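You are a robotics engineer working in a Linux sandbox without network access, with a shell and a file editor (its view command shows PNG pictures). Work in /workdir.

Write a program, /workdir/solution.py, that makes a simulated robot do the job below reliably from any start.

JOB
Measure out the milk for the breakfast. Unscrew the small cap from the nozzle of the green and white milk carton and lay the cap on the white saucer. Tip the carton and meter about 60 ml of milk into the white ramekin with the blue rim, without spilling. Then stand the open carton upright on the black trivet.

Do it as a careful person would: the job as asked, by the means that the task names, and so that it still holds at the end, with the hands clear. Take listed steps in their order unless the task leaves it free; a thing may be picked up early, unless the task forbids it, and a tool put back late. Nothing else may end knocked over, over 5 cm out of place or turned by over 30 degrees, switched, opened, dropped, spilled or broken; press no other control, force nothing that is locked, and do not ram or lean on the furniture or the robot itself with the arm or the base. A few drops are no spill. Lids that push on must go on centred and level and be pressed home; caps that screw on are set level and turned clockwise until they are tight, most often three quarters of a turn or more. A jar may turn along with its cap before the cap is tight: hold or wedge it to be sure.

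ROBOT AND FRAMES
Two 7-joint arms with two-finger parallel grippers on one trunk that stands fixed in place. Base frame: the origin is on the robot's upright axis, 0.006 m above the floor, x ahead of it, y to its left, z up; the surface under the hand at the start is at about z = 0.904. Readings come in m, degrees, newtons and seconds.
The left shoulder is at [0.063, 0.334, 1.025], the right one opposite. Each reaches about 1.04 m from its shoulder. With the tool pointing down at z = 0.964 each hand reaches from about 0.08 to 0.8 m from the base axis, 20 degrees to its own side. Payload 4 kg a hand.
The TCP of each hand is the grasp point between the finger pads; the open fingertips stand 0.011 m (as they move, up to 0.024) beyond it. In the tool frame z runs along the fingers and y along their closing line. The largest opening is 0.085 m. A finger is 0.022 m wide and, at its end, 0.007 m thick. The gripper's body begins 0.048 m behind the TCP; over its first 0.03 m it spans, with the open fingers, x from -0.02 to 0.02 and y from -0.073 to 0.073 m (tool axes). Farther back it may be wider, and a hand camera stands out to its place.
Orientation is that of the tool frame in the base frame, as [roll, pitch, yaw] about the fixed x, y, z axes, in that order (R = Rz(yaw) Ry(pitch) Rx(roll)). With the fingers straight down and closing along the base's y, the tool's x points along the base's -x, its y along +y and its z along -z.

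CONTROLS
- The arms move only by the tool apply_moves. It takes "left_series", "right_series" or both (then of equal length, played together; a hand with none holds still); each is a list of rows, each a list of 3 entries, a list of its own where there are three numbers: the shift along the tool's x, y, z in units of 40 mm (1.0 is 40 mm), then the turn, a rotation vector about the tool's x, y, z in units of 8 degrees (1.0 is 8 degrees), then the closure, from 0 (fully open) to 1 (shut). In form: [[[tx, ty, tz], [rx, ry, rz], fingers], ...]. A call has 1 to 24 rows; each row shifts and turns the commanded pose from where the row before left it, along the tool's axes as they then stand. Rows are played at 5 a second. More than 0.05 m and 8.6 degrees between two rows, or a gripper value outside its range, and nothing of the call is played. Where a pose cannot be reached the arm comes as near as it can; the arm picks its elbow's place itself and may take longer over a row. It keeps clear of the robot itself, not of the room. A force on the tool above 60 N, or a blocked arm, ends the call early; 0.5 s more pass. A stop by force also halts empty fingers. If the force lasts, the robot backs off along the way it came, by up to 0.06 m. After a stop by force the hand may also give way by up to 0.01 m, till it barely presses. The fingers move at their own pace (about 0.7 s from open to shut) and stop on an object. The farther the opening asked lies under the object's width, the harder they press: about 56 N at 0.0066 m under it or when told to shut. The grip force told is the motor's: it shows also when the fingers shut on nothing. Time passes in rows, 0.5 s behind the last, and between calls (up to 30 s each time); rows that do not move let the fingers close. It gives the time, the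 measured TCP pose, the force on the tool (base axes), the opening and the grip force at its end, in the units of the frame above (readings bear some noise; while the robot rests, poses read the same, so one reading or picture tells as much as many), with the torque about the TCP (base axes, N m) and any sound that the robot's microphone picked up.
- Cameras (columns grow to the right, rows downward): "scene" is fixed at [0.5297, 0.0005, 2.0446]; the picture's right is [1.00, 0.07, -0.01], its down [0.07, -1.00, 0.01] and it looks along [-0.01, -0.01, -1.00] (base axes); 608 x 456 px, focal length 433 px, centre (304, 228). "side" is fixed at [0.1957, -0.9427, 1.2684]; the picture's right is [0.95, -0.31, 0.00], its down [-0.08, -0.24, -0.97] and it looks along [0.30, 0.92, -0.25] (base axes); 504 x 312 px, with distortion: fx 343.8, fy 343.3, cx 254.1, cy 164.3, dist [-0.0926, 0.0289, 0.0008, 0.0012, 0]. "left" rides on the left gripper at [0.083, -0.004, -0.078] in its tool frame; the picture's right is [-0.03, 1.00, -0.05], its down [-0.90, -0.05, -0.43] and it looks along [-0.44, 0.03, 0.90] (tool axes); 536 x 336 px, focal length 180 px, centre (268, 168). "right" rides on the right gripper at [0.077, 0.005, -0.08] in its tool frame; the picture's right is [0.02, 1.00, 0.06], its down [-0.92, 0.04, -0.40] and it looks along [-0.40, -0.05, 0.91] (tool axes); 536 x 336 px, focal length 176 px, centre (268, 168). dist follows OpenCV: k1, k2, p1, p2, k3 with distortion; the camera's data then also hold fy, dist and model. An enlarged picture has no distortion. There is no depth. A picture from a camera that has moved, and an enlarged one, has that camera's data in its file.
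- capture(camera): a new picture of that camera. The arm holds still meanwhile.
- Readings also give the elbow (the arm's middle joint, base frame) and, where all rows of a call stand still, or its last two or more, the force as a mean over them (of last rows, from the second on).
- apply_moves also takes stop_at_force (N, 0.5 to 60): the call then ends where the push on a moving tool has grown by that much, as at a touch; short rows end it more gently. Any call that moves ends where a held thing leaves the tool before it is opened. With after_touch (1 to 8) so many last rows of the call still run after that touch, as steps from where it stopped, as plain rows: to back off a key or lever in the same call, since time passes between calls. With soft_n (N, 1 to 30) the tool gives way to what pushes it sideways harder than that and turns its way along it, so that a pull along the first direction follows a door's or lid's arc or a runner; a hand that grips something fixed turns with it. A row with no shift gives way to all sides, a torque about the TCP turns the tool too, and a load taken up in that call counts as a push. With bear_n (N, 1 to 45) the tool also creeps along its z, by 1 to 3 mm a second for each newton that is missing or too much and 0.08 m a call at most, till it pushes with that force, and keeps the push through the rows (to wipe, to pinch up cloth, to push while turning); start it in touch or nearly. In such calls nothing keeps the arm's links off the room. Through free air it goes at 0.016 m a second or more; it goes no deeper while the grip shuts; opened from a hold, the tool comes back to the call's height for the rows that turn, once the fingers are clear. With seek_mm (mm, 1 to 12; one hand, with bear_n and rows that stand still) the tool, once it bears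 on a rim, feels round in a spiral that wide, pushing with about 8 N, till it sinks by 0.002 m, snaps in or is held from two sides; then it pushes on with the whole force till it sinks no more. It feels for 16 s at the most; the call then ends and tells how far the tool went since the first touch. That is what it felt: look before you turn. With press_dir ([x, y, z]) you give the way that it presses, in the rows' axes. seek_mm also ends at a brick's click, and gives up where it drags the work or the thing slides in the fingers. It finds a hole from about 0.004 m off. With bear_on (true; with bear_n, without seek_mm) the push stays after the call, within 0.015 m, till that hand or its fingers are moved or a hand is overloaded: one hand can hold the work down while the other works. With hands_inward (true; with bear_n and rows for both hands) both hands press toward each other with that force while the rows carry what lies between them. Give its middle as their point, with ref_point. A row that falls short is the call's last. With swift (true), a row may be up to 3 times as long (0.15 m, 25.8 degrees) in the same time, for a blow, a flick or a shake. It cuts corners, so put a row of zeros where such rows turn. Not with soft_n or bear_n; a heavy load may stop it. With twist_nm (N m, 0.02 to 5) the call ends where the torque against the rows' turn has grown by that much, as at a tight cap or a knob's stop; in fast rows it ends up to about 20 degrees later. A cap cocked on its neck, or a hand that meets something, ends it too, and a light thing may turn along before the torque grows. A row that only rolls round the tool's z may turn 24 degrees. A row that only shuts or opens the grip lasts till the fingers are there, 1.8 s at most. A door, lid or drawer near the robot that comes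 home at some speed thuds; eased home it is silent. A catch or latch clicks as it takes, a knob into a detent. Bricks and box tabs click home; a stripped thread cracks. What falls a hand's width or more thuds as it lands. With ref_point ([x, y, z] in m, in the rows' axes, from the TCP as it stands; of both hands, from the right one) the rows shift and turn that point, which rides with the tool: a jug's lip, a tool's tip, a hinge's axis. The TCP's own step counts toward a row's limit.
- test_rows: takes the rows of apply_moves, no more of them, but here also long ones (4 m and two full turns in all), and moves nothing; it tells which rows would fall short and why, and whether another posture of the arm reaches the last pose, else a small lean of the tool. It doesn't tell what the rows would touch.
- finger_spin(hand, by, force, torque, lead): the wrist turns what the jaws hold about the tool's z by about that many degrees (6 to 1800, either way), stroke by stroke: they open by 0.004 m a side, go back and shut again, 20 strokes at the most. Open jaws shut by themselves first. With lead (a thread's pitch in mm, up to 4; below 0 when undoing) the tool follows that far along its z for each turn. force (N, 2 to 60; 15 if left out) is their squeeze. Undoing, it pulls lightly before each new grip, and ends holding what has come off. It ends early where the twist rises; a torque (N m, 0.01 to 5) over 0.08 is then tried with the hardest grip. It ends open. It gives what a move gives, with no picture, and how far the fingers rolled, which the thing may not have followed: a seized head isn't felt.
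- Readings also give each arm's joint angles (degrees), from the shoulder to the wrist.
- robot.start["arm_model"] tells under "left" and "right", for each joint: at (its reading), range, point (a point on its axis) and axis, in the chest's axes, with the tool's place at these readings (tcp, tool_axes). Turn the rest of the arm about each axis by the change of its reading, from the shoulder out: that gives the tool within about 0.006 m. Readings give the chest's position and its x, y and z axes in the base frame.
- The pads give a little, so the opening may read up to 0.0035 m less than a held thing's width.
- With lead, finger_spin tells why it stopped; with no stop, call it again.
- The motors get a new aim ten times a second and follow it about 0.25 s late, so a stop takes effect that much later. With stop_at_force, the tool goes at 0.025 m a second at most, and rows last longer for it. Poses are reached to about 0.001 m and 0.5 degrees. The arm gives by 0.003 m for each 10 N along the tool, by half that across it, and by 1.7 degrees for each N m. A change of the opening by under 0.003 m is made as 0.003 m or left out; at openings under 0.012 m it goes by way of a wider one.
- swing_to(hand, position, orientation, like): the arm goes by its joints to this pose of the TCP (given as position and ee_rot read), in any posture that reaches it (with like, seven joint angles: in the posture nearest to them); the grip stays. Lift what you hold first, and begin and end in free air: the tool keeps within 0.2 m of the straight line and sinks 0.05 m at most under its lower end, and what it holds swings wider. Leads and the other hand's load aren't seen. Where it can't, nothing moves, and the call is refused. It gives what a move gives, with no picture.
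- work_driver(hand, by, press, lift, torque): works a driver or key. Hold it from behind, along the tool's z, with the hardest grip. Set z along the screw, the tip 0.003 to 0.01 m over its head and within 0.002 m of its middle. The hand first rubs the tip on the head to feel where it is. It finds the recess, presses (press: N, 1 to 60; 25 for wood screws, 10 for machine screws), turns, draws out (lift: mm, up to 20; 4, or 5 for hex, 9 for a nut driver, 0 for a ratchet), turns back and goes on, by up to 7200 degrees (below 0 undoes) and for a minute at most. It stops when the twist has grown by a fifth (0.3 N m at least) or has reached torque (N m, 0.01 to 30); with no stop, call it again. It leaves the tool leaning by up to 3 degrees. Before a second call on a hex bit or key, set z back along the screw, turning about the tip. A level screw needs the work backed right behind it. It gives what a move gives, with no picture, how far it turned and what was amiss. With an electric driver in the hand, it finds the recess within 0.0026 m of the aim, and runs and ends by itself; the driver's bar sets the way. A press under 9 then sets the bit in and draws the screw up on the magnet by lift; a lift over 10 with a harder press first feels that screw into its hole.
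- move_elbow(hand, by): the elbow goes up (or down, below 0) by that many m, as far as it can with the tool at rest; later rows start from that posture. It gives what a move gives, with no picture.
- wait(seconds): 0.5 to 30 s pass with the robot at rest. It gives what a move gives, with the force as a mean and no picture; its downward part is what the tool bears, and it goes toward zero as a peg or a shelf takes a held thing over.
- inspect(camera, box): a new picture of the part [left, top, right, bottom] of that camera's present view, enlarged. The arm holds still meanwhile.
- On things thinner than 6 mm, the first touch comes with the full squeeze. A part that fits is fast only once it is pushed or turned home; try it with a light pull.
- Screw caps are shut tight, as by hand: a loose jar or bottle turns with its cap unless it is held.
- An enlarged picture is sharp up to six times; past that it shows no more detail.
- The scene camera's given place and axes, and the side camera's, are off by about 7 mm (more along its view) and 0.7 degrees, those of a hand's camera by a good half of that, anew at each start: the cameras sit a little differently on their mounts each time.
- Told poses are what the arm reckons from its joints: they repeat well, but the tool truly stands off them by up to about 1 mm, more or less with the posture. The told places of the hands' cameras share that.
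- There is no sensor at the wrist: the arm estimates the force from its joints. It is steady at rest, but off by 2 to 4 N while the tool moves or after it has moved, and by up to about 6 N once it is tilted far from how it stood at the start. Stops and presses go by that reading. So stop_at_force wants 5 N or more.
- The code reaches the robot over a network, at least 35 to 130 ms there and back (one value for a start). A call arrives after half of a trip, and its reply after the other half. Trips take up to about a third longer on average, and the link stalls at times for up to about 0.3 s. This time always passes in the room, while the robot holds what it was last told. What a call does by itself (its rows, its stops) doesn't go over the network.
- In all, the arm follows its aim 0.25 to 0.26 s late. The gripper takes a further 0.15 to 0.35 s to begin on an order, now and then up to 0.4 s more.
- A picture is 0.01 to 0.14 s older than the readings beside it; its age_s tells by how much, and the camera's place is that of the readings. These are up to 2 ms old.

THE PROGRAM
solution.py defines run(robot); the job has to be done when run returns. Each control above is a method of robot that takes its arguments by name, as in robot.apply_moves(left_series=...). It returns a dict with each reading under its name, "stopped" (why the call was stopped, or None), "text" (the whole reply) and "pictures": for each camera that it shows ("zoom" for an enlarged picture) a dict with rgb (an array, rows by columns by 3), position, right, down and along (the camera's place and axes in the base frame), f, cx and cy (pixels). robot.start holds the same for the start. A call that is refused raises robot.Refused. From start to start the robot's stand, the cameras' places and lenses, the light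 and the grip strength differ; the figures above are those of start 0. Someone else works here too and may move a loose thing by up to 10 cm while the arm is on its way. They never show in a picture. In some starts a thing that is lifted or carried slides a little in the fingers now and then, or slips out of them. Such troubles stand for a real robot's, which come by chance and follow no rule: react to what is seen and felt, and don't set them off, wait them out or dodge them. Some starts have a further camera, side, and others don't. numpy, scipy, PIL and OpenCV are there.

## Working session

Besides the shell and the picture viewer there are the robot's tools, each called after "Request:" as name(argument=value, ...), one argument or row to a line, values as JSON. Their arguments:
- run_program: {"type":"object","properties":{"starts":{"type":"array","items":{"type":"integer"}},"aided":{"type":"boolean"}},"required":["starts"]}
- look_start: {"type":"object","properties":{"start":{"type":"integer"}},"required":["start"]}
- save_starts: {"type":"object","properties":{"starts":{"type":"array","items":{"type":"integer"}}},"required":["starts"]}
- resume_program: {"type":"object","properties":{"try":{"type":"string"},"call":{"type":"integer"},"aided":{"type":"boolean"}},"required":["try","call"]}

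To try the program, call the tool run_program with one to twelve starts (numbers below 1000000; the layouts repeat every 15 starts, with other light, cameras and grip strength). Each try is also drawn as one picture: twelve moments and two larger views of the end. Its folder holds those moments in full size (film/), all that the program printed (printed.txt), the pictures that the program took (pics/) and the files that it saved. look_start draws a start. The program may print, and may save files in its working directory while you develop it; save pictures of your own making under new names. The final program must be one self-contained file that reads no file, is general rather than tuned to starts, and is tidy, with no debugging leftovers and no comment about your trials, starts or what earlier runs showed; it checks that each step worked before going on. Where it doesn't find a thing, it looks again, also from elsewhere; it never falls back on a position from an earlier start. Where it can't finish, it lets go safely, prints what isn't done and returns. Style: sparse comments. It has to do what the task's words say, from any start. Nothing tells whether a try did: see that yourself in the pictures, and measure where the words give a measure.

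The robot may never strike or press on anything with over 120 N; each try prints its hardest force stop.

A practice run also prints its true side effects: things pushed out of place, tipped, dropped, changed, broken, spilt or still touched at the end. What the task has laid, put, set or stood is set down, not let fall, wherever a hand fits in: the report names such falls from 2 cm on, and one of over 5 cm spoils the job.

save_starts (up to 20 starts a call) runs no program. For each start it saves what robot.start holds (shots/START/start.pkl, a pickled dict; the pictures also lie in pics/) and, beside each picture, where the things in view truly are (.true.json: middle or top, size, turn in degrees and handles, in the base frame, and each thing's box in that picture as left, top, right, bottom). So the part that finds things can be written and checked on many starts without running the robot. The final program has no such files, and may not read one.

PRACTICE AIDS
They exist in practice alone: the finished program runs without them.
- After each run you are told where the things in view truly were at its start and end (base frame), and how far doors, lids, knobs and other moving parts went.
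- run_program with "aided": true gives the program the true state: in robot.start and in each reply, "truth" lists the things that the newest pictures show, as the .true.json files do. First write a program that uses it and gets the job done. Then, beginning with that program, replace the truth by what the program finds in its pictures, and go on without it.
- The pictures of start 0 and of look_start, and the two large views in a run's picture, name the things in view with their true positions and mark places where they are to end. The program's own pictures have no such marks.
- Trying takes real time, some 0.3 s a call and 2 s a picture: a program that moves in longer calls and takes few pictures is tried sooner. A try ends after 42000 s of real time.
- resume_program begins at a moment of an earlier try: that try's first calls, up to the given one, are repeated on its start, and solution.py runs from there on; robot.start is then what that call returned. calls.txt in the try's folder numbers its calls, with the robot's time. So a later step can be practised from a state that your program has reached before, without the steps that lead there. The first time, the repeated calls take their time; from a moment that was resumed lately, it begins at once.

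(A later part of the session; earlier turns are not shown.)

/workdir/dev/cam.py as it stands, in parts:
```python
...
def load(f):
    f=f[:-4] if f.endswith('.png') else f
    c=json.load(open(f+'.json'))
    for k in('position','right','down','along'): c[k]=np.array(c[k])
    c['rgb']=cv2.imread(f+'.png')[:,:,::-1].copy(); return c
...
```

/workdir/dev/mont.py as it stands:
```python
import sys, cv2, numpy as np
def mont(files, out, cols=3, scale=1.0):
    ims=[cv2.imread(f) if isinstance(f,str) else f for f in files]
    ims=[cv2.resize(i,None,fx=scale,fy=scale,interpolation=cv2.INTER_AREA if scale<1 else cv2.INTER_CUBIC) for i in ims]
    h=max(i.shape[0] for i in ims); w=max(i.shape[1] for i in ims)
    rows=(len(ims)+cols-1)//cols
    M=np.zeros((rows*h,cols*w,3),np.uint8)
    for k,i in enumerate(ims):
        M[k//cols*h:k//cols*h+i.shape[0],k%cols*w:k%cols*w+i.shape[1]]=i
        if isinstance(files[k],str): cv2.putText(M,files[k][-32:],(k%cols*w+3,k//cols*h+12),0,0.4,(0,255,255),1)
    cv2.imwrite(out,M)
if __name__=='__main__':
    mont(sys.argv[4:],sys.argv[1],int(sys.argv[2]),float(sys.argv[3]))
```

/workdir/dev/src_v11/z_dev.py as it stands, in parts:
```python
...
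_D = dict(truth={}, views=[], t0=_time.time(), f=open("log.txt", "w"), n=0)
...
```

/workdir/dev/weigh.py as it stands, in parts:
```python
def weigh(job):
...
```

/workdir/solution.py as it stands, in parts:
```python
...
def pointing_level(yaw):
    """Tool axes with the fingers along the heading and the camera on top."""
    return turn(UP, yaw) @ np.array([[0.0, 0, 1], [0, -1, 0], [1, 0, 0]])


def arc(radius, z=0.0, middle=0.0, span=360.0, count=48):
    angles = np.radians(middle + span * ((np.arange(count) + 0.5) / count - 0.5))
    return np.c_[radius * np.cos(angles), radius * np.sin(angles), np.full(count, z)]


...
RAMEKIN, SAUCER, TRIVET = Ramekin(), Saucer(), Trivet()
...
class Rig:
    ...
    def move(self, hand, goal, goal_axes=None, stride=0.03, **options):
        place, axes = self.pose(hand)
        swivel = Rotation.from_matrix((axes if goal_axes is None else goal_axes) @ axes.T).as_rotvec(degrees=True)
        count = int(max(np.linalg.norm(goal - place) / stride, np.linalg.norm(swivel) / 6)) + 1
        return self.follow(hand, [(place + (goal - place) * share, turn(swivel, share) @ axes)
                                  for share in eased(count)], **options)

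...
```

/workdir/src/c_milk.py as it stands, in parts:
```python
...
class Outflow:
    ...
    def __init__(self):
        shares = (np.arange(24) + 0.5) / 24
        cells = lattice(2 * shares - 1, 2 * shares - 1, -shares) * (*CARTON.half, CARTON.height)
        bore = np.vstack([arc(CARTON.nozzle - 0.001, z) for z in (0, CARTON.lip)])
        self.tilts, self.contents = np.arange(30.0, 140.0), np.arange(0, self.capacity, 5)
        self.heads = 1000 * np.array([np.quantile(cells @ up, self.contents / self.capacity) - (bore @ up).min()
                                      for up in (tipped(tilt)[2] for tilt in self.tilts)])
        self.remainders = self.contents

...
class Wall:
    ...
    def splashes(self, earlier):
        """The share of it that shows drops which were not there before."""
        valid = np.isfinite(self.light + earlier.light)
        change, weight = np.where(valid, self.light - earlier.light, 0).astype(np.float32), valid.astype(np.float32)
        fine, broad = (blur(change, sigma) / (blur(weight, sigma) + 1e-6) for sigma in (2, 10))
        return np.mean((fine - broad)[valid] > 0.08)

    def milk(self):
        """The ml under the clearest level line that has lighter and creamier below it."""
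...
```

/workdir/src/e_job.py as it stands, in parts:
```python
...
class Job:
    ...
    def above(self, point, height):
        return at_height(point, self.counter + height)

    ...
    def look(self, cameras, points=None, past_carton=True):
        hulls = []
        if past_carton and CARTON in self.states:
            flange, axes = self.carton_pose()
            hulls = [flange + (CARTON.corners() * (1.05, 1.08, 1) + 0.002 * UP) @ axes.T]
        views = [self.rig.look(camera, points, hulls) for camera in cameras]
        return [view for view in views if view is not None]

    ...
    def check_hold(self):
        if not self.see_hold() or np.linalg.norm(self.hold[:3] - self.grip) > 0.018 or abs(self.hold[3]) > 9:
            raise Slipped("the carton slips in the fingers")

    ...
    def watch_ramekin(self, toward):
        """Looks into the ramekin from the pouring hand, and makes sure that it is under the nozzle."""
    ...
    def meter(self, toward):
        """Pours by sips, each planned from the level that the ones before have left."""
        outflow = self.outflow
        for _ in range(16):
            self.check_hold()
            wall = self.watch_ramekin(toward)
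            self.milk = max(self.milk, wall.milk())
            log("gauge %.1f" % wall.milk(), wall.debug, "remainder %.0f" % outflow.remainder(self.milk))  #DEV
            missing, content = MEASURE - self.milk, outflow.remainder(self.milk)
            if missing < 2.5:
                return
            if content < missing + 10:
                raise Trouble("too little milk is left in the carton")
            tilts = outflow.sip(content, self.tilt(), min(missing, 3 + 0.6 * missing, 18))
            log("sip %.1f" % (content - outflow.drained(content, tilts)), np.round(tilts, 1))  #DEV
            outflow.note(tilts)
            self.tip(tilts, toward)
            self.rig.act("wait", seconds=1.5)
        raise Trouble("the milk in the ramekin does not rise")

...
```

```bash
cd /workdir && cat > dev/sub.py <<'E'
def sub(f,a,b):
    f='/workdir/src/'+f; s=open(f).read(); assert s.count(a)==1,(f,a,s.count(a)); open(f,'w').write(s.replace(a,b))
E
python3 - <<'E'
import sys; sys.path.insert(0,'dev'); from sub import sub
sub('c_milk.py','np.arange(0, self.capacity, 5)','np.arange(0, 0.88 * self.capacity, 5)')
sub('e_job.py','''        outflow = self.outflow
        for _ in range(16):
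            self.check_hold()
            wall = self.watch_ramekin(toward)
            self.milk = max(self.milk, wall.milk())
''','''        outflow, wall, wet_sips = self.outflow, None, 0
        for _ in range(18):
            self.check_hold()
            earlier, wall = wall, self.watch_ramekin(toward)
            self.milk = max(self.milk, wall.milk())
            wet_sips += wall.splashes(earlier or wall) > 0.01
            if wet_sips > 2 and self.milk < 8:
                break
''')
sub('e_job.py','the milk in the ramekin does not rise','the milk is not seen to rise in the ramekin')
E
cat >> src/z_dev.py <<'E'
def afterwards(job):
    job.look(("scene",), job.states[RAMEKIN][:3] + arc(0.12))
    if "weigh" in globals() and _D["truth"] and job.states[RAMEKIN][1] < 0.13:
        rig = job.rig
        rig.move("left", job.above((0.52, 0.0), 0.33), pointing_level(-20)); rig.move("left", job.above((0.5, 0.6), 0.38), pointing_level(25))
        weigh(job)
E
cp dev/weigh.py src/z_weigh.py && ./build.sh dev && grep -n "move\|hover" runs/012_start10/solution.py | tail -22 | head -8; grep -l "kitchen scale" shots/{10,13,14}/pics/*.true.json; nproc
```

```text
1309 solution.py
922:            if rig.move("right", grip, pointing_down(-250), stride=0.005, stop_at_force=8):
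937:            rig.hover(self.above(rig.pose("right")[0], TRAVEL_HEIGHT))
940:            require(rig.hover(self.above(saucer, TRAVEL_HEIGHT - 0.01), yaw), "carrying the cap")
941:            require(rig.hover(self.above(saucer, 0.12), yaw), "lowering the cap")
945:            require(rig.hover(self.above(saucer, 0.052), yaw, stride=0.02), "lowering the cap")
946:            rig.hover(self.above(saucer, 0.026), yaw, stride=0.002, stop_at_force=5)
949:            rig.hover(self.above(saucer, 0.1), yaw, stride=0.015)
951:            rig.hover(self.above(saucer, TRAVEL_HEIGHT), yaw)
2
```

```bash
cd /workdir && python3 - <<'E'
import pickle,glob
for f in sorted(glob.glob('runs/*/views.pkl')):
    I=pickle.load(open(f,'rb')); t=I[-1]['truth'].get('kitchen scale'); print(f,t and (t['centre'],t['yaw']))
E
```

```text
runs/008_start10/views.pkl None
runs/009_start10/views.pkl ([0.323, -0.834, 0.911], -56.0)
runs/009_start13/views.pkl ([0.333, -0.881, 0.926], -74.0)
runs/009_start7/views.pkl ([0.457, -0.693, 0.913], -34.0)
runs/010_start1/views.pkl ([0.326, -0.849, 0.914], -71.0)
runs/010_start11/views.pkl ([0.432, -0.796, 0.919], -124.0)
runs/010_start14/views.pkl ([0.338, -0.932, 0.912], -146.0)
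runs/010_start2/views.pkl ([0.341, -0.87, 0.919], -78.0)
runs/010_start3/views.pkl ([0.412, -0.797, 0.924], -75.0)
runs/010_start4/views.pkl ([0.503, -0.836, 0.922], -83.0)
runs/010_start5/views.pkl ([0.421, -0.885, 0.917], -59.0)
runs/010_start6/views.pkl ([0.449, -0.842, 0.917], -65.0)
runs/010_start8/views.pkl ([0.417, -0.866, 0.92], -111.0)
runs/010_start9/views.pkl ([0.466, -0.731, 0.916], -111.0)
runs/011_start14/views.pkl ([0.338, -0.932, 0.912], -146.0)
runs/011_start6/views.pkl ([0.449, -0.842, 0.917], -65.0)
runs/011_start7/views.pkl ([0.457, -0.693, 0.913], -34.0)
runs/011_start8/views.pkl ([0.417, -0.866, 0.92], -111.0)
runs/011_start9/views.pkl ([0.466, -0.731, 0.916], -111.0)
runs/012_start1/views.pkl ([0.326, -0.849, 0.914], -71.0)
runs/012_start10/views.pkl ([0.323, -0.834, 0.911], -56.0)
```

Request:
run_program(
  starts=[10,13,14,25,28,29,7,12],
  aided=true,
)

```text
start 10: the program ran to its end; ended at 252 s after 200 calls; force stops 0; side effects: ramekin was pushed out of place; picture: runs/013_start10/film.png
truly, at the start (base frame, m): shelf stable milk carton middle [0.535, -0.288, 0.996], turned -7.0 degrees; blue-rimmed ramekin middle [0.665, 0.064, 0.933], turned 12.0 degrees; trivet middle [0.431, -0.456, 0.911], turned -6.0 degrees; lid middle [0.535, -0.288, 1.088], turned -7.0 degrees; sifter lid middle [0.367, 0.078, 0.952], turned 33.0 degrees; breakfast bowl middle [0.396, -0.095, 0.936], turned -7.0 degrees; quarter-cup measure middle [0.527, -0.038, 0.914], turned 137.0 degrees; cinnamon shaker middle [0.367, 0.078, 0.926], turned 33.0 degrees; half-cup measure middle [0.538, 0.085, 0.919], turned -150.0 degrees; small plastic cup middle [0.598, 0.0, 0.921], turned 28.0 degrees; spoon middle [0.427, -0.229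, 0.91], turned 26.0 degrees; eggshell middle [0.495, 0.16, 0.916], turned -49.0 degrees; dish soap pump middle [0.69, -0.359, 1.061], slid to -0.0 (shut 0.0, open 0.013); eggshell middle [0.561, 0.236, 0.923], turned -8.0 degrees; glass measuring jug middle [0.441, 0.332, 0.95], turned 3.0 degrees; canister lid middle [0.659, 0.326, 1.037], turned -38.0 degrees
truly, at the end (base frame, m): shelf stable milk carton middle [0.431, -0.459, 1.013], turned -51.0 degrees; blue-rimmed ramekin middle [0.312, -0.823, 0.951], turned -93.0 degrees; trivet middle [0.431, -0.456, 0.911], turned -6.0 degrees; kitchen scale middle [0.323, -0.834, 0.911], turned -56.0 degrees; kitchen scale tare button middle [0.282, -0.927, 0.921], slid to -0.0 (shut 0.0, open 0.002); microwave door middle [0.6, 0.75, 1.053], turned to 0.0 degrees (shut 0.0, open 100.0); apple middle [0.584, -0.725, 0.937], turned 26.0 degrees; pot holder middle [0.587, -0.916, 0.905], its own corners [[0.668, -1.035, 0.906], [0.712, -0.852, 0.905], [0.511, -0.803, 0.906], [0.466, -0.985, 0.906]], 100% lying open; canister lid middle [0.659, 0.326, 1.037], turned -38.0 degrees; microwave time dial middle [0.839, 0.696, 1.059], turned to 0.0 degrees (shut 0.0, open 330.0); glass measuring jug middle [0.441, 0.332, 0.95], turned 3.0 degrees
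truly, parts that move: dish soap pump slides from 0 (shut) to 13 (open) mm: -0 at the start, -0 to -0 on the way, -0 at the end; cane syrup bottle flip lid turns from 0 (shut) to 150 (open) degrees: -0 at the start, -0 to -0 on the way, -0 at the end; kitchen scale tare button slides from 0 (shut) to 2 (open) mm: -0 at the start, -0 to -0 on the way, -0 at the end; microwave door turns from 0 (shut) to 100 (open) degrees: 0 at the start, 0 to 0 on the way, 0 at the end; microwave time dial turns from 0 (shut) to 330 (open) degrees: 0 at the start, 0 to 0 on the way, 0 at the end
solution.py:1181: UserWarning: Gimbal lock detected. Setting third angle to zero since it is not possible to uniquely determine all angles.
  self.survey()
Done, with about 60 ml of milk in the ramekin.
real 1214 s, 110 pictures

start 13: the program ran to its end; ended at 272 s after 203 calls; force stops 0; side effects: ramekin was pushed out of place; picture: runs/013_start13/film.png
truly, at the start (base frame, m): shelf stable milk carton middle [0.553, -0.284, 1.011], turned -6.0 degrees; blue-rimmed ramekin middle [0.698, 0.108, 0.948], turned 30.0 degrees; trivet middle [0.776, -0.18, 0.926], turned 11.0 degrees; lid middle [0.553, -0.284, 1.103], turned -6.0 degrees; sifter lid middle [0.378, 0.112, 0.967], turned 13.0 degrees; cinnamon shaker middle [0.378, 0.112, 0.94], turned 13.0 degrees; half-cup measure middle [0.551, 0.089, 0.933], turned -150.0 degrees; spoon middle [0.416, -0.253, 0.925], turned 29.0 degrees; breakfast bowl middle [0.411, -0.094, 0.95], turned -6.0 degrees; quarter-cup measure middle [0.542, -0.034, 0.928], turned 138.0 degrees; glass measuring jug middle [0.41, 0.238, 0.964], turned 24.0 degrees; eggshell middle [0.538, 0.18, 0.93], turned 15.0 degrees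; small plastic cup middle [0.646, -0.017, 0.935], turned 34.0 degrees; saucer middle [0.496, -0.448, 0.927], turned -8.0 degrees; eggshell middle [0.572, 0.239, 0.938], turned -7.0 degrees
truly, at the end (base frame, m): shelf stable milk carton middle [0.772, -0.179, 1.028], turned -44.0 degrees; blue-rimmed ramekin middle [0.327, -0.867, 0.966], turned -75.0 degrees; trivet middle [0.776, -0.18, 0.926], turned 11.0 degrees; kitchen scale middle [0.333, -0.881, 0.926], turned -74.0 degrees; kitchen scale tare button middle [0.265, -0.957, 0.936], slid to -0.0 (shut 0.0, open 0.002); microwave door middle [0.604, 0.754, 1.068], turned to 0.0 degrees (shut 0.0, open 100.0); canister lid middle [0.691, 0.439, 1.051], turned 29.0 degrees; pot holder middle [0.613, -0.912, 0.92], its own corners [[0.696, -1.029, 0.921], [0.737, -0.846, 0.92], [0.535, -0.8, 0.92], [0.493, -0.983, 0.921]], 100% lying open; apple middle [0.629, -0.731, 0.949], turned -3.0 degrees; oats canister middle [0.691, 0.439, 0.976], turned 29.0 degrees; microwave time dial middle [0.844, 0.703, 1.074], turned to 0.0 degrees (shut 0.0, open 330.0)
truly, parts that move: dish soap pump slides from 0 (shut) to 13 (open) mm: -0 at the start, -0 to -0 on the way, -0 at the end; microwave door turns from 0 (shut) to 100 (open) degrees: 0 at the start, 0 to 0 on the way, 0 at the end; microwave time dial turns from 0 (shut) to 330 (open) degrees: 0 at the start, 0 to 0 on the way, 0 at the end; kitchen scale tare button slides from 0 (shut) to 2 (open) mm: -0 at the start, -0 to -0 on the way, -0 at the end
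solution.py:1181: UserWarning: Gimbal lock detected. Setting third angle to zero since it is not possible to uniquely determine all angles.
  self.survey()
Done, with about 60 ml of milk in the ramekin.
real 1366 s, 111 pictures

start 14: the program ran to its end; ended at 286 s after 206 calls; force stops 0; side effects: ramekin was pushed out of place; picture: runs/013_start14/film.png
truly, at the start (base frame, m): shelf stable milk carton middle [0.545, -0.292, 0.997], turned -6.0 degrees; blue-rimmed ramekin middle [0.679, 0.061, 0.934], turned 22.0 degrees; trivet middle [0.76, -0.227, 0.912], turned 8.0 degrees; lid middle [0.545, -0.292, 1.089], turned -6.0 degrees; sifter lid middle [0.372, 0.032, 0.953], turned -8.0 degrees; cinnamon shaker middle [0.372, 0.032, 0.926], turned -8.0 degrees; breakfast bowl middle [0.405, -0.101, 0.936], turned -6.0 degrees; spoon middle [0.432, -0.27, 0.911], turned 57.0 degrees; quarter-cup measure middle [0.535, -0.042, 0.914], turned 138.0 degrees; small plastic cup middle [0.589, -0.003, 0.921], turned 0.0 degrees; half-cup measure middle [0.545, 0.081, 0.919], turned -150.0 degrees; eggshell middle [0.503, 0.189, 0.916], turned 15.0 degrees; saucer middle [0.44, -0.466, 0.913], turned -19.0 degrees; eggshell middle [0.567, 0.231, 0.923], turned -8.0 degrees; glass measuring jug middle [0.463, 0.291, 0.95], turned 3.0 degrees
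truly, at the end (base frame, m): shelf stable milk carton middle [0.76, -0.224, 1.015], turned -47.0 degrees; blue-rimmed ramekin middle [0.357, -0.929, 0.952], turned -82.0 degrees; trivet middle [0.76, -0.227, 0.912], turned 8.0 degrees; kitchen scale middle [0.338, -0.932, 0.912], turned -146.0 degrees; kitchen scale tare button middle [0.245, -0.892, 0.922], slid to -0.0 (shut 0.0, open 0.002); cane syrup bottle flip lid middle [0.488, -0.73, 1.073], turned to -0.0 degrees (shut 0.0, open 150.0); cane syrup bottle middle [0.488, -0.73, 0.986], turned -52.0 degrees; microwave door middle [0.601, 0.746, 1.054], turned to 0.0 degrees (shut 0.0, open 100.0); pot holder middle [0.602, -0.92, 0.906], its own corners [[0.685, -1.038, 0.907], [0.727, -0.855, 0.906], [0.525, -0.808, 0.906], [0.482, -0.99, 0.907]], 100% lying open; apple middle [0.623, -0.748, 0.933], turned 32.0 degrees; canister lid middle [0.691, 0.403, 1.037], turned -49.0 degrees; microwave time dial middle [0.841, 0.694, 1.06], turned to 0.0 degrees (shut 0.0, open 330.0); oats canister middle [0.691, 0.403, 0.962], turned -49.0 degrees
truly, parts that move: cane syrup bottle flip lid turns from 0 (shut) to 150 (open) degrees: -0 at the start, -0 to -0 on the way, -0 at the end; microwave door turns from 0 (shut) to 100 (open) degrees: 0 at the start, 0 to 0 on the way, 0 at the end; microwave time dial turns from 0 (shut) to 330 (open) degrees: 0 at the start, 0 to 0 on the way, 0 at the end; kitchen scale tare button slides from 0 (shut) to 2 (open) mm: -0 at the start, -0 to -0 on the way, -0 at the end
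solution.py:1181: UserWarning: Gimbal lock detected. Setting third angle to zero since it is not possible to uniquely determine all angles.
  self.survey()
Done, with about 62 ml of milk in the ramekin.
real 1470 s, 113 pictures

start 25: the program ran to its end; ended at 587 s after 460 calls; force stops 0; side effects: milk broken; ramekin was pushed out of place; picture: runs/013_start25/film.png
truly, at the start (base frame, m): shelf stable milk carton middle [0.535, -0.288, 0.996], turned -7.0 degrees; blue-rimmed ramekin middle [0.665, 0.064, 0.933], turned 12.0 degrees; trivet middle [0.431, -0.456, 0.911], turned -6.0 degrees; lid middle [0.535, -0.288, 1.088], turned -7.0 degrees; sifter lid middle [0.367, 0.078, 0.952], turned 33.0 degrees; breakfast bowl middle [0.396, -0.095, 0.936], turned -7.0 degrees; cinnamon shaker middle [0.367, 0.078, 0.926], turned 33.0 degrees; quarter-cup measure middle [0.527, -0.038, 0.914], turned 137.0 degrees; spoon middle [0.427, -0.229, 0.91], turned 26.0 degrees; half-cup measure middle [0.538, 0.085, 0.919], turned -150.0 degrees; dish soap pump middle [0.69, -0.359, 1.061], slid to -0.0 (shut 0.0, open 0.013); eggshell middle [0.495, 0.16, 0.916], turned -49.0 degrees; small plastic cup middle [0.598, 0.0, 0.921], turned 28.0 degrees; dish soap middle [0.697, -0.366, 0.971], turned -46.0 degrees; eggshell middle [0.561, 0.236, 0.923], turned -8.0 degrees
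truly, at the end (base frame, m): shelf stable milk carton middle [0.521, -0.282, 0.996], turned -4.0 degrees; blue-rimmed ramekin middle [0.314, -0.824, 0.951], turned -95.0 degrees; trivet middle [0.431, -0.456, 0.911], turned -6.0 degrees; kitchen scale middle [0.323, -0.834, 0.911], turned -56.0 degrees; kitchen scale tare button middle [0.282, -0.927, 0.921], slid to -0.0 (shut 0.0, open 0.002); microwave door middle [0.6, 0.75, 1.053], turned to 0.0 degrees (shut 0.0, open 100.0); apple middle [0.584, -0.725, 0.937], turned 26.0 degrees; pot holder middle [0.587, -0.916, 0.905], its own corners [[0.668, -1.035, 0.906], [0.712, -0.852, 0.905], [0.511, -0.803, 0.906], [0.466, -0.985, 0.906]], 100% lying open; canister lid middle [0.659, 0.326, 1.037], turned -38.0 degrees; microwave time dial middle [0.839, 0.696, 1.059], turned to 0.0 degrees (shut 0.0, open 330.0); glass measuring jug middle [0.441, 0.332, 0.95], turned 3.0 degrees
truly, parts that move: dish soap pump slides from 0 (shut) to 13 (open) mm: -0 at the start, -0 to -0 on the way, -0 at the end; cane syrup bottle flip lid turns from 0 (shut) to 150 (open) degrees: -0 at the start, -0 to -0 on the way, -0 at the end; microwave door turns from 0 (shut) to 100 (open) degrees: 0 at the start, 0 to 0 on the way, 0 at the end; microwave time dial turns from 0 (shut) to 330 (open) degrees: 0 at the start, 0 to 0 on the way, 0 at the end; kitchen scale tare button slides from 0 (shut) to 2 (open) mm: -0 at the start, -0 to -0 on the way, -0 at the end
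solution.py:1181: UserWarning: Gimbal lock detected. Setting third angle to zero since it is not possible to uniquely determine all angles.
  self.survey()
Stopped: the carton slips in the fingers. Not done: the milk measured into the ramekin; the carton stood on the trivet.
real 1972 s, 233 pictures

start 28: the program ran to its end; ended at 263 s after 196 calls; force stops 0; side effects: ramekin was pushed out of place; picture: runs/013_start28/film.png
truly, at the start (base frame, m): shelf stable milk carton middle [0.553, -0.284, 1.011], turned -6.0 degrees; blue-rimmed ramekin middle [0.698, 0.108, 0.948], turned 30.0 degrees; trivet middle [0.776, -0.18, 0.926], turned 11.0 degrees; sifter lid middle [0.378, 0.112, 0.967], turned 13.0 degrees; cinnamon shaker middle [0.378, 0.112, 0.94], turned 13.0 degrees; lid middle [0.553, -0.284, 1.103], turned -6.0 degrees; glass measuring jug middle [0.41, 0.238, 0.964], turned 24.0 degrees; breakfast bowl middle [0.411, -0.094, 0.95], turned -6.0 degrees; half-cup measure middle [0.551, 0.088, 0.933], turned -150.0 degrees; eggshell middle [0.538, 0.18, 0.93], turned 15.0 degrees; quarter-cup measure middle [0.542, -0.035, 0.928], turned 138.0 degrees; spoon middle [0.416, -0.253, 0.925], turned 29.0 degrees; eggshell middle [0.572, 0.239, 0.938], turned -8.0 degrees; small plastic cup middle [0.646, -0.017, 0.935], turned 34.0 degrees
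truly, at the end (base frame, m): shelf stable milk carton middle [0.776, -0.179, 1.028], turned -44.0 degrees; blue-rimmed ramekin middle [0.328, -0.868, 0.966], turned -77.0 degrees; trivet middle [0.776, -0.18, 0.926], turned 11.0 degrees; kitchen scale middle [0.333, -0.881, 0.926], turned -74.0 degrees; kitchen scale tare button middle [0.265, -0.957, 0.936], slid to -0.0 (shut 0.0, open 0.002); microwave door middle [0.604, 0.754, 1.068], turned to 0.0 degrees (shut 0.0, open 100.0); canister lid middle [0.691, 0.439, 1.051], turned 29.0 degrees; pot holder middle [0.613, -0.912, 0.92], its own corners [[0.695, -1.03, 0.921], [0.737, -0.847, 0.92], [0.535, -0.8, 0.92], [0.493, -0.983, 0.921]], 100% lying open; apple middle [0.629, -0.731, 0.949], turned -3.0 degrees; oats canister middle [0.691, 0.439, 0.976], turned 29.0 degrees; microwave time dial middle [0.845, 0.702, 1.074], turned to 0.0 degrees (shut 0.0, open 330.0)
truly, parts that move: dish soap pump slides from 0 (shut) to 13 (open) mm: -0 at the start, -0 to -0 on the way, -0 at the end; microwave door turns from 0 (shut) to 100 (open) degrees: 0 at the start, 0 to 0 on the way, 0 at the end; microwave time dial turns from 0 (shut) to 330 (open) degrees: 0 at the start, 0 to 0 on the way, 0 at the end; kitchen scale tare button slides from 0 (shut) to 2 (open) mm: -0 at the start, -0 to -0 on the way, -0 at the end
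solution.py:1181: UserWarning: Gimbal lock detected. Setting third angle to zero since it is not possible to uniquely determine all angles.
  self.survey()
Done, with about 63 ml of milk in the ramekin.
real 1224 s, 107 pictures

start 29: the program ran to its end; ended at 251 s after 199 calls; force stops 0; side effects: ramekin was pushed out of place; picture: runs/013_start29/film.png
truly, at the start (base frame, m): shelf stable milk carton middle [0.545, -0.292, 0.997], turned -6.0 degrees; blue-rimmed ramekin middle [0.679, 0.06, 0.934], turned 22.0 degrees; trivet middle [0.76, -0.228, 0.912], turned 8.0 degrees; sifter lid middle [0.372, 0.032, 0.953], turned -8.0 degrees; lid middle [0.545, -0.292, 1.089], turned -6.0 degrees; cinnamon shaker middle [0.372, 0.032, 0.926], turned -8.0 degrees; half-cup measure middle [0.545, 0.081, 0.919], turned -150.0 degrees; breakfast bowl middle [0.405, -0.101, 0.936], turned -6.0 degrees; small plastic cup middle [0.589, -0.003, 0.921], turned 0.0 degrees; quarter-cup measure middle [0.535, -0.042, 0.914], turned 138.0 degrees; eggshell middle [0.503, 0.189, 0.916], turned 15.0 degrees; eggshell middle [0.567, 0.231, 0.923], turned -8.0 degrees; glass measuring jug middle [0.464, 0.291, 0.95], turned 3.0 degrees; spoon middle [0.431, -0.27, 0.911], turned 57.0 degrees; saucer middle [0.44, -0.466, 0.913], turned -19.0 degrees
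truly, at the end (base frame, m): shelf stable milk carton middle [0.761, -0.226, 1.015], turned -48.0 degrees; blue-rimmed ramekin middle [0.354, -0.924, 0.952], turned -79.0 degrees; trivet middle [0.76, -0.228, 0.912], turned 8.0 degrees; kitchen scale middle [0.338, -0.932, 0.912], turned -146.0 degrees; kitchen scale tare button middle [0.244, -0.892, 0.922], slid to -0.0 (shut 0.0, open 0.002); cane syrup bottle flip lid middle [0.488, -0.731, 1.073], turned to -0.0 degrees (shut 0.0, open 150.0); cane syrup bottle middle [0.488, -0.73, 0.986], turned -52.0 degrees; microwave door middle [0.601, 0.746, 1.054], turned to 0.0 degrees (shut 0.0, open 100.0); pot holder middle [0.602, -0.92, 0.906], its own corners [[0.684, -1.038, 0.907], [0.727, -0.855, 0.906], [0.525, -0.808, 0.906], [0.482, -0.99, 0.907]], 100% lying open; apple middle [0.623, -0.748, 0.933], turned 32.0 degrees; canister lid middle [0.692, 0.403, 1.037], turned -49.0 degrees; microwave time dial middle [0.842, 0.693, 1.06], turned to 0.0 degrees (shut 0.0, open 330.0); oats canister middle [0.692, 0.403, 0.962], turned -49.0 degrees
truly, parts that move: cane syrup bottle flip lid turns from 0 (shut) to 150 (open) degrees: -0 at the start, -0 to -0 on the way, -0 at the end; microwave door turns from 0 (shut) to 100 (open) degrees: 0 at the start, 0 to 0 on the way, 0 at the end; microwave time dial turns from 0 (shut) to 330 (open) degrees: 0 at the start, 0 to 0 on the way, 0 at the end; kitchen scale tare button slides from 0 (shut) to 2 (open) mm: -0 at the start, -0 to -0 on the way, -0 at the end
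solution.py:1181: UserWarning: Gimbal lock detected. Setting third angle to zero since it is not possible to uniquely determine all angles.
  self.survey()
Done, with about 61 ml of milk in the ramekin.
real 1251 s, 109 pictures

start 7: the program ran to its end; ended at 199 s after 159 calls; force stops 0; side effects: none; picture: runs/013_start7/film.png
truly, at the start (base frame, m): shelf stable milk carton middle [0.531, -0.093, 0.998], turned 7.0 degrees; blue-rimmed ramekin middle [0.581, 0.294, 0.935], turned 21.0 degrees; trivet middle [0.69, 0.028, 0.913], turned -11.0 degrees; lid middle [0.531, -0.093, 1.09], turned 7.0 degrees; breakfast bowl middle [0.35, 0.06, 0.937], turned 7.0 degrees; sifter lid middle [0.291, 0.272, 0.953], turned 12.0 degrees; quarter-cup measure middle [0.464, 0.147, 0.915], turned 151.0 degrees; cinnamon shaker middle [0.291, 0.272, 0.927], turned 12.0 degrees; spoon middle [0.375, -0.087, 0.912], turned 31.0 degrees; half-cup measure middle [0.445, 0.269, 0.92], turned -137.0 degrees; small plastic cup middle [0.534, 0.205, 0.922], turned -4.0 degrees; eggshell middle [0.386, 0.362, 0.917], turned 5.0 degrees; saucer middle [0.48, -0.281, 0.914], turned 26.0 degrees; eggshell middle [0.432, 0.421, 0.925], turned 6.0 degrees; glass measuring jug middle [0.313, 0.494, 0.951], turned 39.0 degrees
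truly, at the end (base frame, m): shelf stable milk carton middle [0.691, 0.03, 1.015], turned -35.0 degrees; blue-rimmed ramekin middle [0.581, 0.294, 0.935], turned 21.0 degrees; trivet middle [0.69, 0.028, 0.913], turned -11.0 degrees; quarter-cup measure middle [0.464, 0.147, 0.915], turned 151.0 degrees; small plastic cup middle [0.534, 0.205, 0.922], turned -4.0 degrees; half-cup measure middle [0.445, 0.269, 0.92], turned -137.0 degrees; kitchen scale middle [0.457, -0.693, 0.913], turned -34.0 degrees; breakfast bowl middle [0.35, 0.06, 0.937], turned 7.0 degrees; spoon middle [0.375, -0.087, 0.912], turned 31.0 degrees; kitchen scale tare button middle [0.454, -0.795, 0.923], slid to -0.0 (shut 0.0, open 0.002); sifter lid middle [0.291, 0.272, 0.953], turned 12.0 degrees; eggshell middle [0.386, 0.362, 0.917], turned 5.0 degrees; cinnamon shaker middle [0.291, 0.272, 0.927], turned 12.0 degrees; eggshell middle [0.432, 0.421, 0.925], turned 6.0 degrees
truly, parts that move: kitchen scale tare button slides from 0 (shut) to 2 (open) mm: -0 at the start, -0 to -0 on the way, -0 at the end
solution.py:1181: UserWarning: Gimbal lock detected. Setting third angle to zero since it is not possible to uniquely determine all angles.
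  self.survey()
Done, with about 61 ml of milk in the ramekin.
real 1254 s, 92 pictures

start 12: the program ran to its end; ended at 198 s after 172 calls; force stops 0; side effects: none; picture: runs/013_start12/film.png
truly, at the start (base frame, m): shelf stable milk carton middle [0.577, -0.145, 1.002], turned 1.0 degrees; blue-rimmed ramekin middle [0.666, 0.24, 0.939], turned 37.0 degrees; trivet middle [0.502, -0.317, 0.916], turned 15.0 degrees; sifter lid middle [0.388, 0.184, 0.957], turned 0.0 degrees; lid middle [0.577, -0.145, 1.094], turned 1.0 degrees; cinnamon shaker middle [0.388, 0.184, 0.931], turned 0.0 degrees; breakfast bowl middle [0.411, 0.026, 0.941], turned 1.0 degrees; spoon middle [0.449, -0.122, 0.916], turned 47.0 degrees; quarter-cup measure middle [0.533, 0.101, 0.919], turned 145.0 degrees; half-cup measure middle [0.525, 0.225, 0.924], turned -142.0 degrees; small plastic cup middle [0.586, 0.146, 0.926], turned -24.0 degrees; eggshell middle [0.473, 0.325, 0.921], turned 10.0 degrees; glass measuring jug middle [0.411, 0.43, 0.955], turned 26.0 degrees; eggshell middle [0.527, 0.377, 0.929], turned 0.0 degrees
truly, at the end (base frame, m): shelf stable milk carton middle [0.502, -0.317, 1.018], turned -50.0 degrees; blue-rimmed ramekin middle [0.666, 0.24, 0.939], turned 37.0 degrees; trivet middle [0.502, -0.317, 0.916], turned 15.0 degrees; spoon middle [0.449, -0.122, 0.916], turned 47.0 degrees; breakfast bowl middle [0.411, 0.026, 0.941], turned 1.0 degrees; kitchen scale middle [0.444, -0.756, 0.917], turned -91.0 degrees; quarter-cup measure middle [0.533, 0.101, 0.919], turned 145.0 degrees
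truly, parts that move: dish soap pump slides from 0 (shut) to 13 (open) mm: -0 at the start, -0 to -0 on the way, -0 at the end
solution.py:1181: UserWarning: Gimbal lock detected. Setting third angle to zero since it is not possible to uniquely determine all angles.
  self.survey()
Done, with about 61 ml of milk in the ramekin.
real 1319 s, 101 pictures
```

```bash
cd /workdir && cut -c1-150 runs/013_start25/log.txt | grep -E "close_on|^hold|SLIP|carry|let go|set_down|tip " | head -75
```

```text
#42 close_on_carton l t44.8 (1s) [ 0.5199 -0.2872  1.0196] F [2.0, 1.5, -3.9] w 0.0663 0.1 [ 66  63 -20  71 -63 -85  50]
#43 close_on_carton l t46.2 (2s) [ 0.52   -0.287   1.0198] F [1.5, 2.5, -3.5] w 0.0601 3.6 [ 66  63 -20  71 -63 -85  50]
#44 close_on_carton l t48.0 (3s) [ 0.5195 -0.2877  1.0198] F [0.2, 1.0, -3.7] w 0.0583 21.6 [ 66  63 -20  71 -63 -85  50]
hold [ 0.0256 -0.0015  0.0386 15.9533] q 0.61 true [0.0155 0.0005 0.0595] tilt 0
hold [ 0.0256 -0.0015  0.0386 15.93  ] q 0.61 true [0.0155 0.0004 0.0595] tilt 0
SLIPPED
hold [ 0.015  -0.0003  0.0595  0.576 ] q 0.62 true [0.0155 0.0003 0.0595] tilt 0
#50 set_down l t55.0 (3s) [ 0.5204 -0.2872  1.035 ] F [-0.6, 2.3, -9.3] w 0.0583 22.0 [ 66  62 -20  70 -63 -85  52]
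hold [ 0.0322  0.0006  0.0366 16.    ] q 0.59 true [ 0.0155 -0.0002  0.0602] tilt 1
#52 set_down l t57.0 (3s) [ 0.5129 -0.2876  1.0432] F [-0.7, 3.0, -10.0] w 0.0583 22.1 [ 69  68 -12  69 -55 -94  44]
#53 set_down l t59.6 (4s) [ 0.5137 -0.2874  1.0295] F [0.5, 2.7, -8.0] w 0.0583 22.1 [ 69  70 -12  68 -55 -94  43]
let go [ 0.5346 -0.2891  1.0735] -0.007522578313228112
#66 close_on_carton l t77.3 (1s) [ 0.5396 -0.2894  1.0174] F [0.0, 0.0, -4.0] w 0.0663 0.1 [ 64  64 -19  69 -62 -83  50]
#67 close_on_carton l t78.7 (2s) [ 0.5395 -0.2896  1.0175] F [0.0, -0.5, -3.9] w 0.0601 4.3 [ 64  64 -19  69 -62 -83  50]
#68 close_on_carton l t80.3 (2s) [ 0.5394 -0.2895  1.0176] F [-0.5, 0.6, -3.6] w 0.0583 21.9 [ 64  63 -19  69 -62 -82  50]
hold [ 0.0188 -0.0009  0.0618 -1.855 ] q 0.62 true [ 0.0188 -0.0001  0.0617] tilt 0
hold [ 0.0188 -0.0009  0.0618 -1.855 ] q 0.62 true [ 0.0188 -0.0001  0.0617] tilt 0
hold [ 0.0185 -0.001   0.0618 -1.855 ] q 0.64 true [ 0.0188 -0.0001  0.0616] tilt 0
#98 carry l t151.9 (3s) [ 0.5393 -0.2889  1.0776] F [0.3, 1.2, -8.9] w 0.0583 20.9 [ 64  57 -21  68 -66 -80  58]
hold [ 0.0189 -0.0003  0.0615 -1.855 ] q 0.63 true [0.0186 0.0001 0.0624] tilt 2
#100 carry l t154.1 (3s) [ 0.5666 -0.2059  1.0786] F [0.1, 1.0, -9.3] w 0.0583 21.3 [ 58  52 -20  81 -66 -82  50]
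hold [ 0.0186 -0.      0.0615 -1.855 ] q 0.59 true [0.0181 0.0008 0.0623] tilt 2
#102 carry l t156.4 (3s) [ 0.5969 -0.1208  1.0778] F [-0.5, 1.9, -8.0] w 0.0583 21.1 [ 52  47 -19  92 -65 -83  44]
hold [ 0.0168 -0.0005  0.0619  0.0778] q 0.60 true [ 0.0177 -0.0006  0.062 ] tilt 2
#104 carry l t158.9 (3s) [ 0.6295 -0.0366  1.0784] F [-0.3, 2.5, -9.4] w 0.0583 21.9 [ 45  45 -17 101 -61 -83  37]
hold [ 0.0176 -0.0003  0.061  -1.855 ] q 0.63 true [0.0185 0.     0.0608] tilt 1
#107 tip l t162.6 (5s) [ 0.6315 -0.0091  1.0627] F [-1.1, 1.6, -6.7] w 0.0583 21.9 [ 30  36 -29 108 -60 -68 -11]
hold [ 0.018  -0.0004  0.0615 -0.0778] q 0.57 true [0.0188 0.0004 0.0619] tilt 55
#110 tip l t164.1 (1s) [ 0.634  -0.0103  1.0625] F [0.3, 2.5, -7.9] w 0.0583 21.9 [ 31  38 -29 107 -60 -70 -11]
#112 tip l t165.6 (2s) [ 0.6321 -0.0128  1.0458] F [0.6, 3.1, -6.5] w 0.0583 21.7 [ 29  38 -31 109 -58 -68 -22]
hold [ 0.0177 -0.0001  0.0607 -0.1166] q 0.56 true [0.0181 0.0004 0.0617] tilt 65
#115 tip l t167.7 (2s) [ 0.6325 -0.0143  1.0389] F [0.0, 1.7, -7.2] w 0.0583 21.7 [ 28  40 -31 109 -55 -69 -27]
hold [ 0.0179 -0.0004  0.0611 -0.07  ] q 0.56 true [ 0.0184 -0.0001  0.0623] tilt 68
#118 tip l t169.5 (2s) [ 0.6319 -0.0154  1.034 ] F [1.0, 2.8, -6.7] w 0.0583 21.9 [ 28  40 -32 110 -55 -68 -30]
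hold [ 0.0182 -0.0003  0.0611  0.    ] q 0.56 true [ 0.0183 -0.0003  0.0621] tilt 72
#121 tip l t171.4 (2s) [ 0.6323 -0.0149  1.0289] F [-0.4, 2.9, -7.9] w 0.0583 22.4 [ 27  40 -32 110 -53 -69 -34]
hold [ 0.0182 -0.0003  0.0611  0.0467] q 0.56 true [ 0.0187 -0.0005  0.062 ] tilt 74
#124 tip l t173.3 (2s) [ 0.6326 -0.015   1.0257] F [-0.7, 1.3, -7.1] w 0.0583 21.5 [ 26  40 -32 111 -52 -68 -36]
hold [ 0.0181 -0.0006  0.061   0.1244] q 0.56 true [0.0187 0.     0.0624] tilt 76
#127 tip l t175.2 (2s) [ 0.6322 -0.0151  1.0215] F [-0.4, 3.1, -7.7] w 0.0583 21.5 [ 26  41 -34 111 -52 -69 -38]
hold [ 0.0182 -0.001   0.0614 -1.855 ] q 0.54 true [ 0.018  -0.0005  0.0618] tilt 78
#130 tip l t177.1 (20s) [ 0.6301 -0.0142  1.0183] F [-0.5, 1.6, -7.5] w 0.0583 21.9 [ 23  41 -34 113 -48 -68 -42]
hold [ 0.0182 -0.0006  0.0612 -1.855 ] q 0.51 true [0.0182 0.0002 0.0616] tilt 81
#133 tip l t179.0 (36s) [ 0.6291 -0.0143  1.0158] F [1.4, 2.2, -7.6] w 0.0583 21.6 [ 23  41 -35 114 -47 -68 -43]
hold [ 0.0185 -0.0006  0.0612  0.    ] q 0.51 true [ 0.0192 -0.0001  0.0621] tilt 82
#136 tip l t180.9 (39s) [ 0.6326 -0.0154  1.0136] F [-1.3, 1.2, -7.6] w 0.0583 22.0 [ 24  42 -35 112 -49 -69 -44]
hold [ 0.0186 -0.0007  0.0609  0.07  ] q 0.50 true [ 0.0187 -0.0006  0.0619] tilt 84
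#139 tip l t182.8 (40s) [ 0.6316 -0.014   1.0152] F [-0.5, 2.6, -7.0] w 0.0583 21.6 [ 23  42 -35 113 -49 -69 -46]
hold [ 0.0187 -0.0008  0.0608  0.1866] q 0.48 true [ 0.0187 -0.0002  0.0627] tilt 85
#142 tip l t184.7 (39s) [ 0.6324 -0.0142  1.0174] F [0.2, 2.3, -7.6] w 0.0583 21.7 [ 22  42 -36 113 -48 -68 -47]
hold [ 0.0184 -0.0007  0.0607  0.0778] q 0.46 true [ 0.018  -0.0003  0.0619] tilt 87
#145 tip l t186.6 (30s) [ 0.6323 -0.0133  1.02  ] F [-0.2, 1.3, -6.9] w 0.0583 22.2 [ 22  41 -36 113 -47 -68 -49]
hold [ 0.0184 -0.0008  0.06    0.2644] q 0.47 true [ 0.0184 -0.0002  0.0613] tilt 89
#148 tip l t188.4 (34s) [ 0.6315 -0.0134  1.0212] F [0.2, 2.2, -6.5] w 0.0583 22.2 [ 21  41 -37 113 -48 -68 -51]
#150 tip l t189.6 (25s) [ 0.6329 -0.0132  1.0167] F [0.0, 1.4, -7.6] w 0.0583 22.1 [ 22  42 -36 113 -48 -68 -48]
hold [ 0.0397 -0.0004  0.0427  8.36  ] q 0.45 true [ 0.0186 -0.      0.062 ] tilt 87
#152 tip l t194.6 (52s) [ 0.6117 -0.0475  1.0916] F [-0.7, 2.2, -8.9] w 0.0583 21.8 [ 49  48 -14 101 -58 -92  32]
SLIPPED
hold [ 0.0172 -0.0004  0.062  -0.07  ] q 0.48 true [0.0185 0.0004 0.0616] tilt 9
#155 carry l t197.4 (3s) [ 0.6027 -0.0481  1.078 ] F [0.9, 2.9, -8.4] w 0.0583 21.5 [ 48  44 -18 102 -64 -86  37]
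hold [ 0.0184  0.0001  0.0609 -1.855 ] q 0.59 true [0.0184 0.0005 0.0613] tilt 0
#157 carry l t199.5 (3s) [ 0.5778 -0.1288  1.0784] F [-0.6, 3.0, -8.7] w 0.0583 21.4 [ 54  47 -20  92 -66 -84  44]
hold [ 0.0192 -0.0004  0.0617 -1.855 ] q 0.56 true [0.0189 0.0005 0.0625] tilt 2
#159 carry l t201.7 (4s) [ 0.5549 -0.2083  1.078 ] F [0.7, 2.4, -7.9] w 0.0583 21.8 [ 59  52 -20  82 -66 -83  50]
hold [ 0.0175 -0.0003  0.062   0.1166] q 0.56 true [0.0189 0.0003 0.062 ] tilt 2
#161 carry l t203.9 (4s) [ 0.5367 -0.2901  1.0765] F [0.6, 2.3, -8.2] w 0.0583 21.4 [ 64  58 -20  69 -63 -82  56]
hold [ 0.0177 -0.0005  0.0615 -0.1763] q 0.58 true [0.0183 0.0005 0.0617] tilt 1
#163 set_down l t206.1 (3s) [ 0.5372 -0.2887  1.0343] F [0.8, 3.1, -6.4] w 0.0583 21.7 [ 64  62 -20  70 -62 -82  52]
hold [ 0.0189 -0.0005  0.0616 -1.855 ] q 0.61 true [0.019  0.0001 0.0621] tilt 0
#165 set_down l t207.5 (2s) [ 0.5344 -0.2882  1.027 ] F [0.7, 1.9, -8.1] w 0.0583 21.2 [ 64  62 -20  70 -63 -82  52]
#166 set_down l t209.9 (4s) [ 0.5336 -0.2884  1.0188] F [0.7, 1.8, -5.6] w 0.0583 21.4 [ 64  62 -20  70 -63 -82  51] stopped in row 9 (left hand): the
let go [ 0.5538 -0.2912  1.0799] -0.0011553319365990022
#179 close_on_carton l t227.3 (2s) [ 0.5304 -0.2866  1.018 ] F [-0.6, 1.2, -3.9] w 0.066 0.0 [ 66  64 -18  66 -65 -85  52]
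#180 close_on_carton l t229.0 (2s) [ 0.5302 -0.2867  1.0181] F [-1.0, 1.3, -3.9] w 0.0605 6.5 [ 66  64 -18  66 -65 -85  52]
#181 close_on_carton l t231.1 (4s) [ 0.5301 -0.2866  1.0182] F [-0.5, 1.5, -4.3] w 0.0589 21.5 [ 66  64 -18  66 -65 -85  52]
```

```bash
cd /workdir && for s in 10 13 14 28 29 7 12; do echo == $s; grep -E "^splashes" runs/013_start$s/log.txt | awk '{printf "%s ",$2} END{print $3}'; grep -E "^gauge|^sip" runs/013_start$s/log.txt | cut -c1-62 | sed 's/\[.*//' | paste - -; done; python3 dev/mont.py dev/o.png 3 0.9 $(for s in 10 13 14 25 28 29; do ls runs/013_start$s/pics/*.png | tail -1; done)
```

```text
== 10
0.002 0.000 0.000 0.001 0.000 0.000 0.000 0.000 0.000 0.000 0.000 0.000 0.000 0.049 240.2596675188982
gauge 2.1 line 50.8 clarity 0.10 next 0.03 remainder 267	sip 18.0 
gauge 19.8 line 47.0 clarity 0.20 next 0.08 remainder 249	sip 18.0 
gauge 35.1 line 43.8 clarity 0.25 next 0.08 remainder 229	sip 18.0 
gauge 49.2 line 40.8 clarity 0.25 next 0.08 remainder 210	sip 9.5 
gauge 59.8 line 38.5 clarity 0.27 next 0.08 remainder 201	
== 13
0.001 0.000 0.000 0.001 0.000 0.000 0.000 0.000 0.000 0.000 0.000 0.000 0.000 0.000 0.075 197.25381245278197
gauge 0.0 line 51.3 clarity 0.09 next 0.04 remainder 217	sip 18.1 
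gauge 23.3 line 46.3 clarity 0.15 next 0.08 remainder 203	sip 18.0 
gauge 40.9 line 42.5 clarity 0.17 next 0.08 remainder 185	sip 13.8 
gauge 52.7 line 40.0 clarity 0.16 next 0.07 remainder 171	sip 6.7 
gauge 59.8 line 38.5 clarity 0.20 next 0.08 remainder 164	
== 14
0.000 0.000 0.000 0.000 0.000 0.000 0.000 0.000 0.000 0.000 0.000 0.000 0.000 0.000 0.023 197.25381245278197
gauge 0.9 line 51.0 clarity 0.06 next 0.05 remainder 217	sip 18.1 
gauge 15.1 line 48.0 clarity 0.18 next 0.08 remainder 193	sip 18.0 
gauge 36.2 line 43.5 clarity 0.26 next 0.07 remainder 177	sip 16.7 
gauge 50.3 line 40.5 clarity 0.25 next 0.07 remainder 160	sip 8.1 
gauge 55.1 line 39.5 clarity 0.28 next 0.08 remainder 151	sip 5.2 
gauge 62.1 line 38.0 clarity 0.31 next 0.08 remainder 146	
== 28
0.003 0.001 0.000 0.001 0.000 0.000 0.000 0.001 0.000 0.000 0.000 0.000 0.034 284.291544355197
gauge 0.0 line 51.3 clarity 0.08 next 0.04 remainder 305	sip 18.1 
gauge 0.9 line 51.0 clarity 0.11 next 0.03 remainder 238	sip 17.8 
gauge 44.5 line 41.8 clarity 0.20 next 0.09 remainder 240	sip 12.4 
gauge 57.4 line 39.0 clarity 0.19 next 0.12 remainder 228	sip 2.2 
gauge 63.3 line 37.8 clarity 0.23 next 0.14 remainder 227	
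== 29
0.001 0.000 0.000 0.000 0.000 0.000 0.000 0.000 0.000 0.000 0.000 0.000 0.000 0.000 0.058 197.25381245278197
gauge 0.0 line 51.3 clarity 0.11 next 0.01 remainder 217	sip 18.1 
gauge 25.6 line 45.8 clarity 0.26 next 0.05 remainder 206	sip 18.1 
gauge 43.3 line 42.0 clarity 0.28 next 0.05 remainder 188	sip 12.4 
gauge 53.9 line 39.8 clarity 0.27 next 0.05 remainder 175	sip 6.7 
gauge 60.9 line 38.3 clarity 0.29 next 0.05 remainder 168	
== 7
0.001 0.002 0.001 0.000 0.001 0.002 0.002 0.001 0.000 0.002 0.000 0.002 0.000 0.044 240.2596675188982
gauge 0.0 line 51.5 clarity 0.06 next 0.05 remainder 261	sip 18.0 
gauge 2.1 line 50.8 clarity 0.10 next 0.03 remainder 200	sip 17.9 
gauge 45.6 line 41.5 clarity 0.20 next 0.10 remainder 200	sip 10.9 
gauge 60.9 line 38.3 clarity 0.23 next 0.09 remainder 190	
== 12
0.001 0.000 0.000 0.000 0.000 0.000 0.000 0.000 0.000 0.000 0.000 0.000 0.000 0.043 240.2596675188982
gauge 0.9 line 51.0 clarity 0.07 next 0.05 remainder 261	sip 18.0 
gauge 3.3 line 50.5 clarity 0.07 next 0.04 remainder 206	sip 17.9 
gauge 28.0 line 45.3 clarity 0.20 next 0.16 remainder 194	sip 18.0 
gauge 49.2 line 40.8 clarity 0.21 next 0.14 remainder 177	sip 9.5 
gauge 60.9 line 38.3 clarity 0.22 next 0.12 remainder 168	
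```

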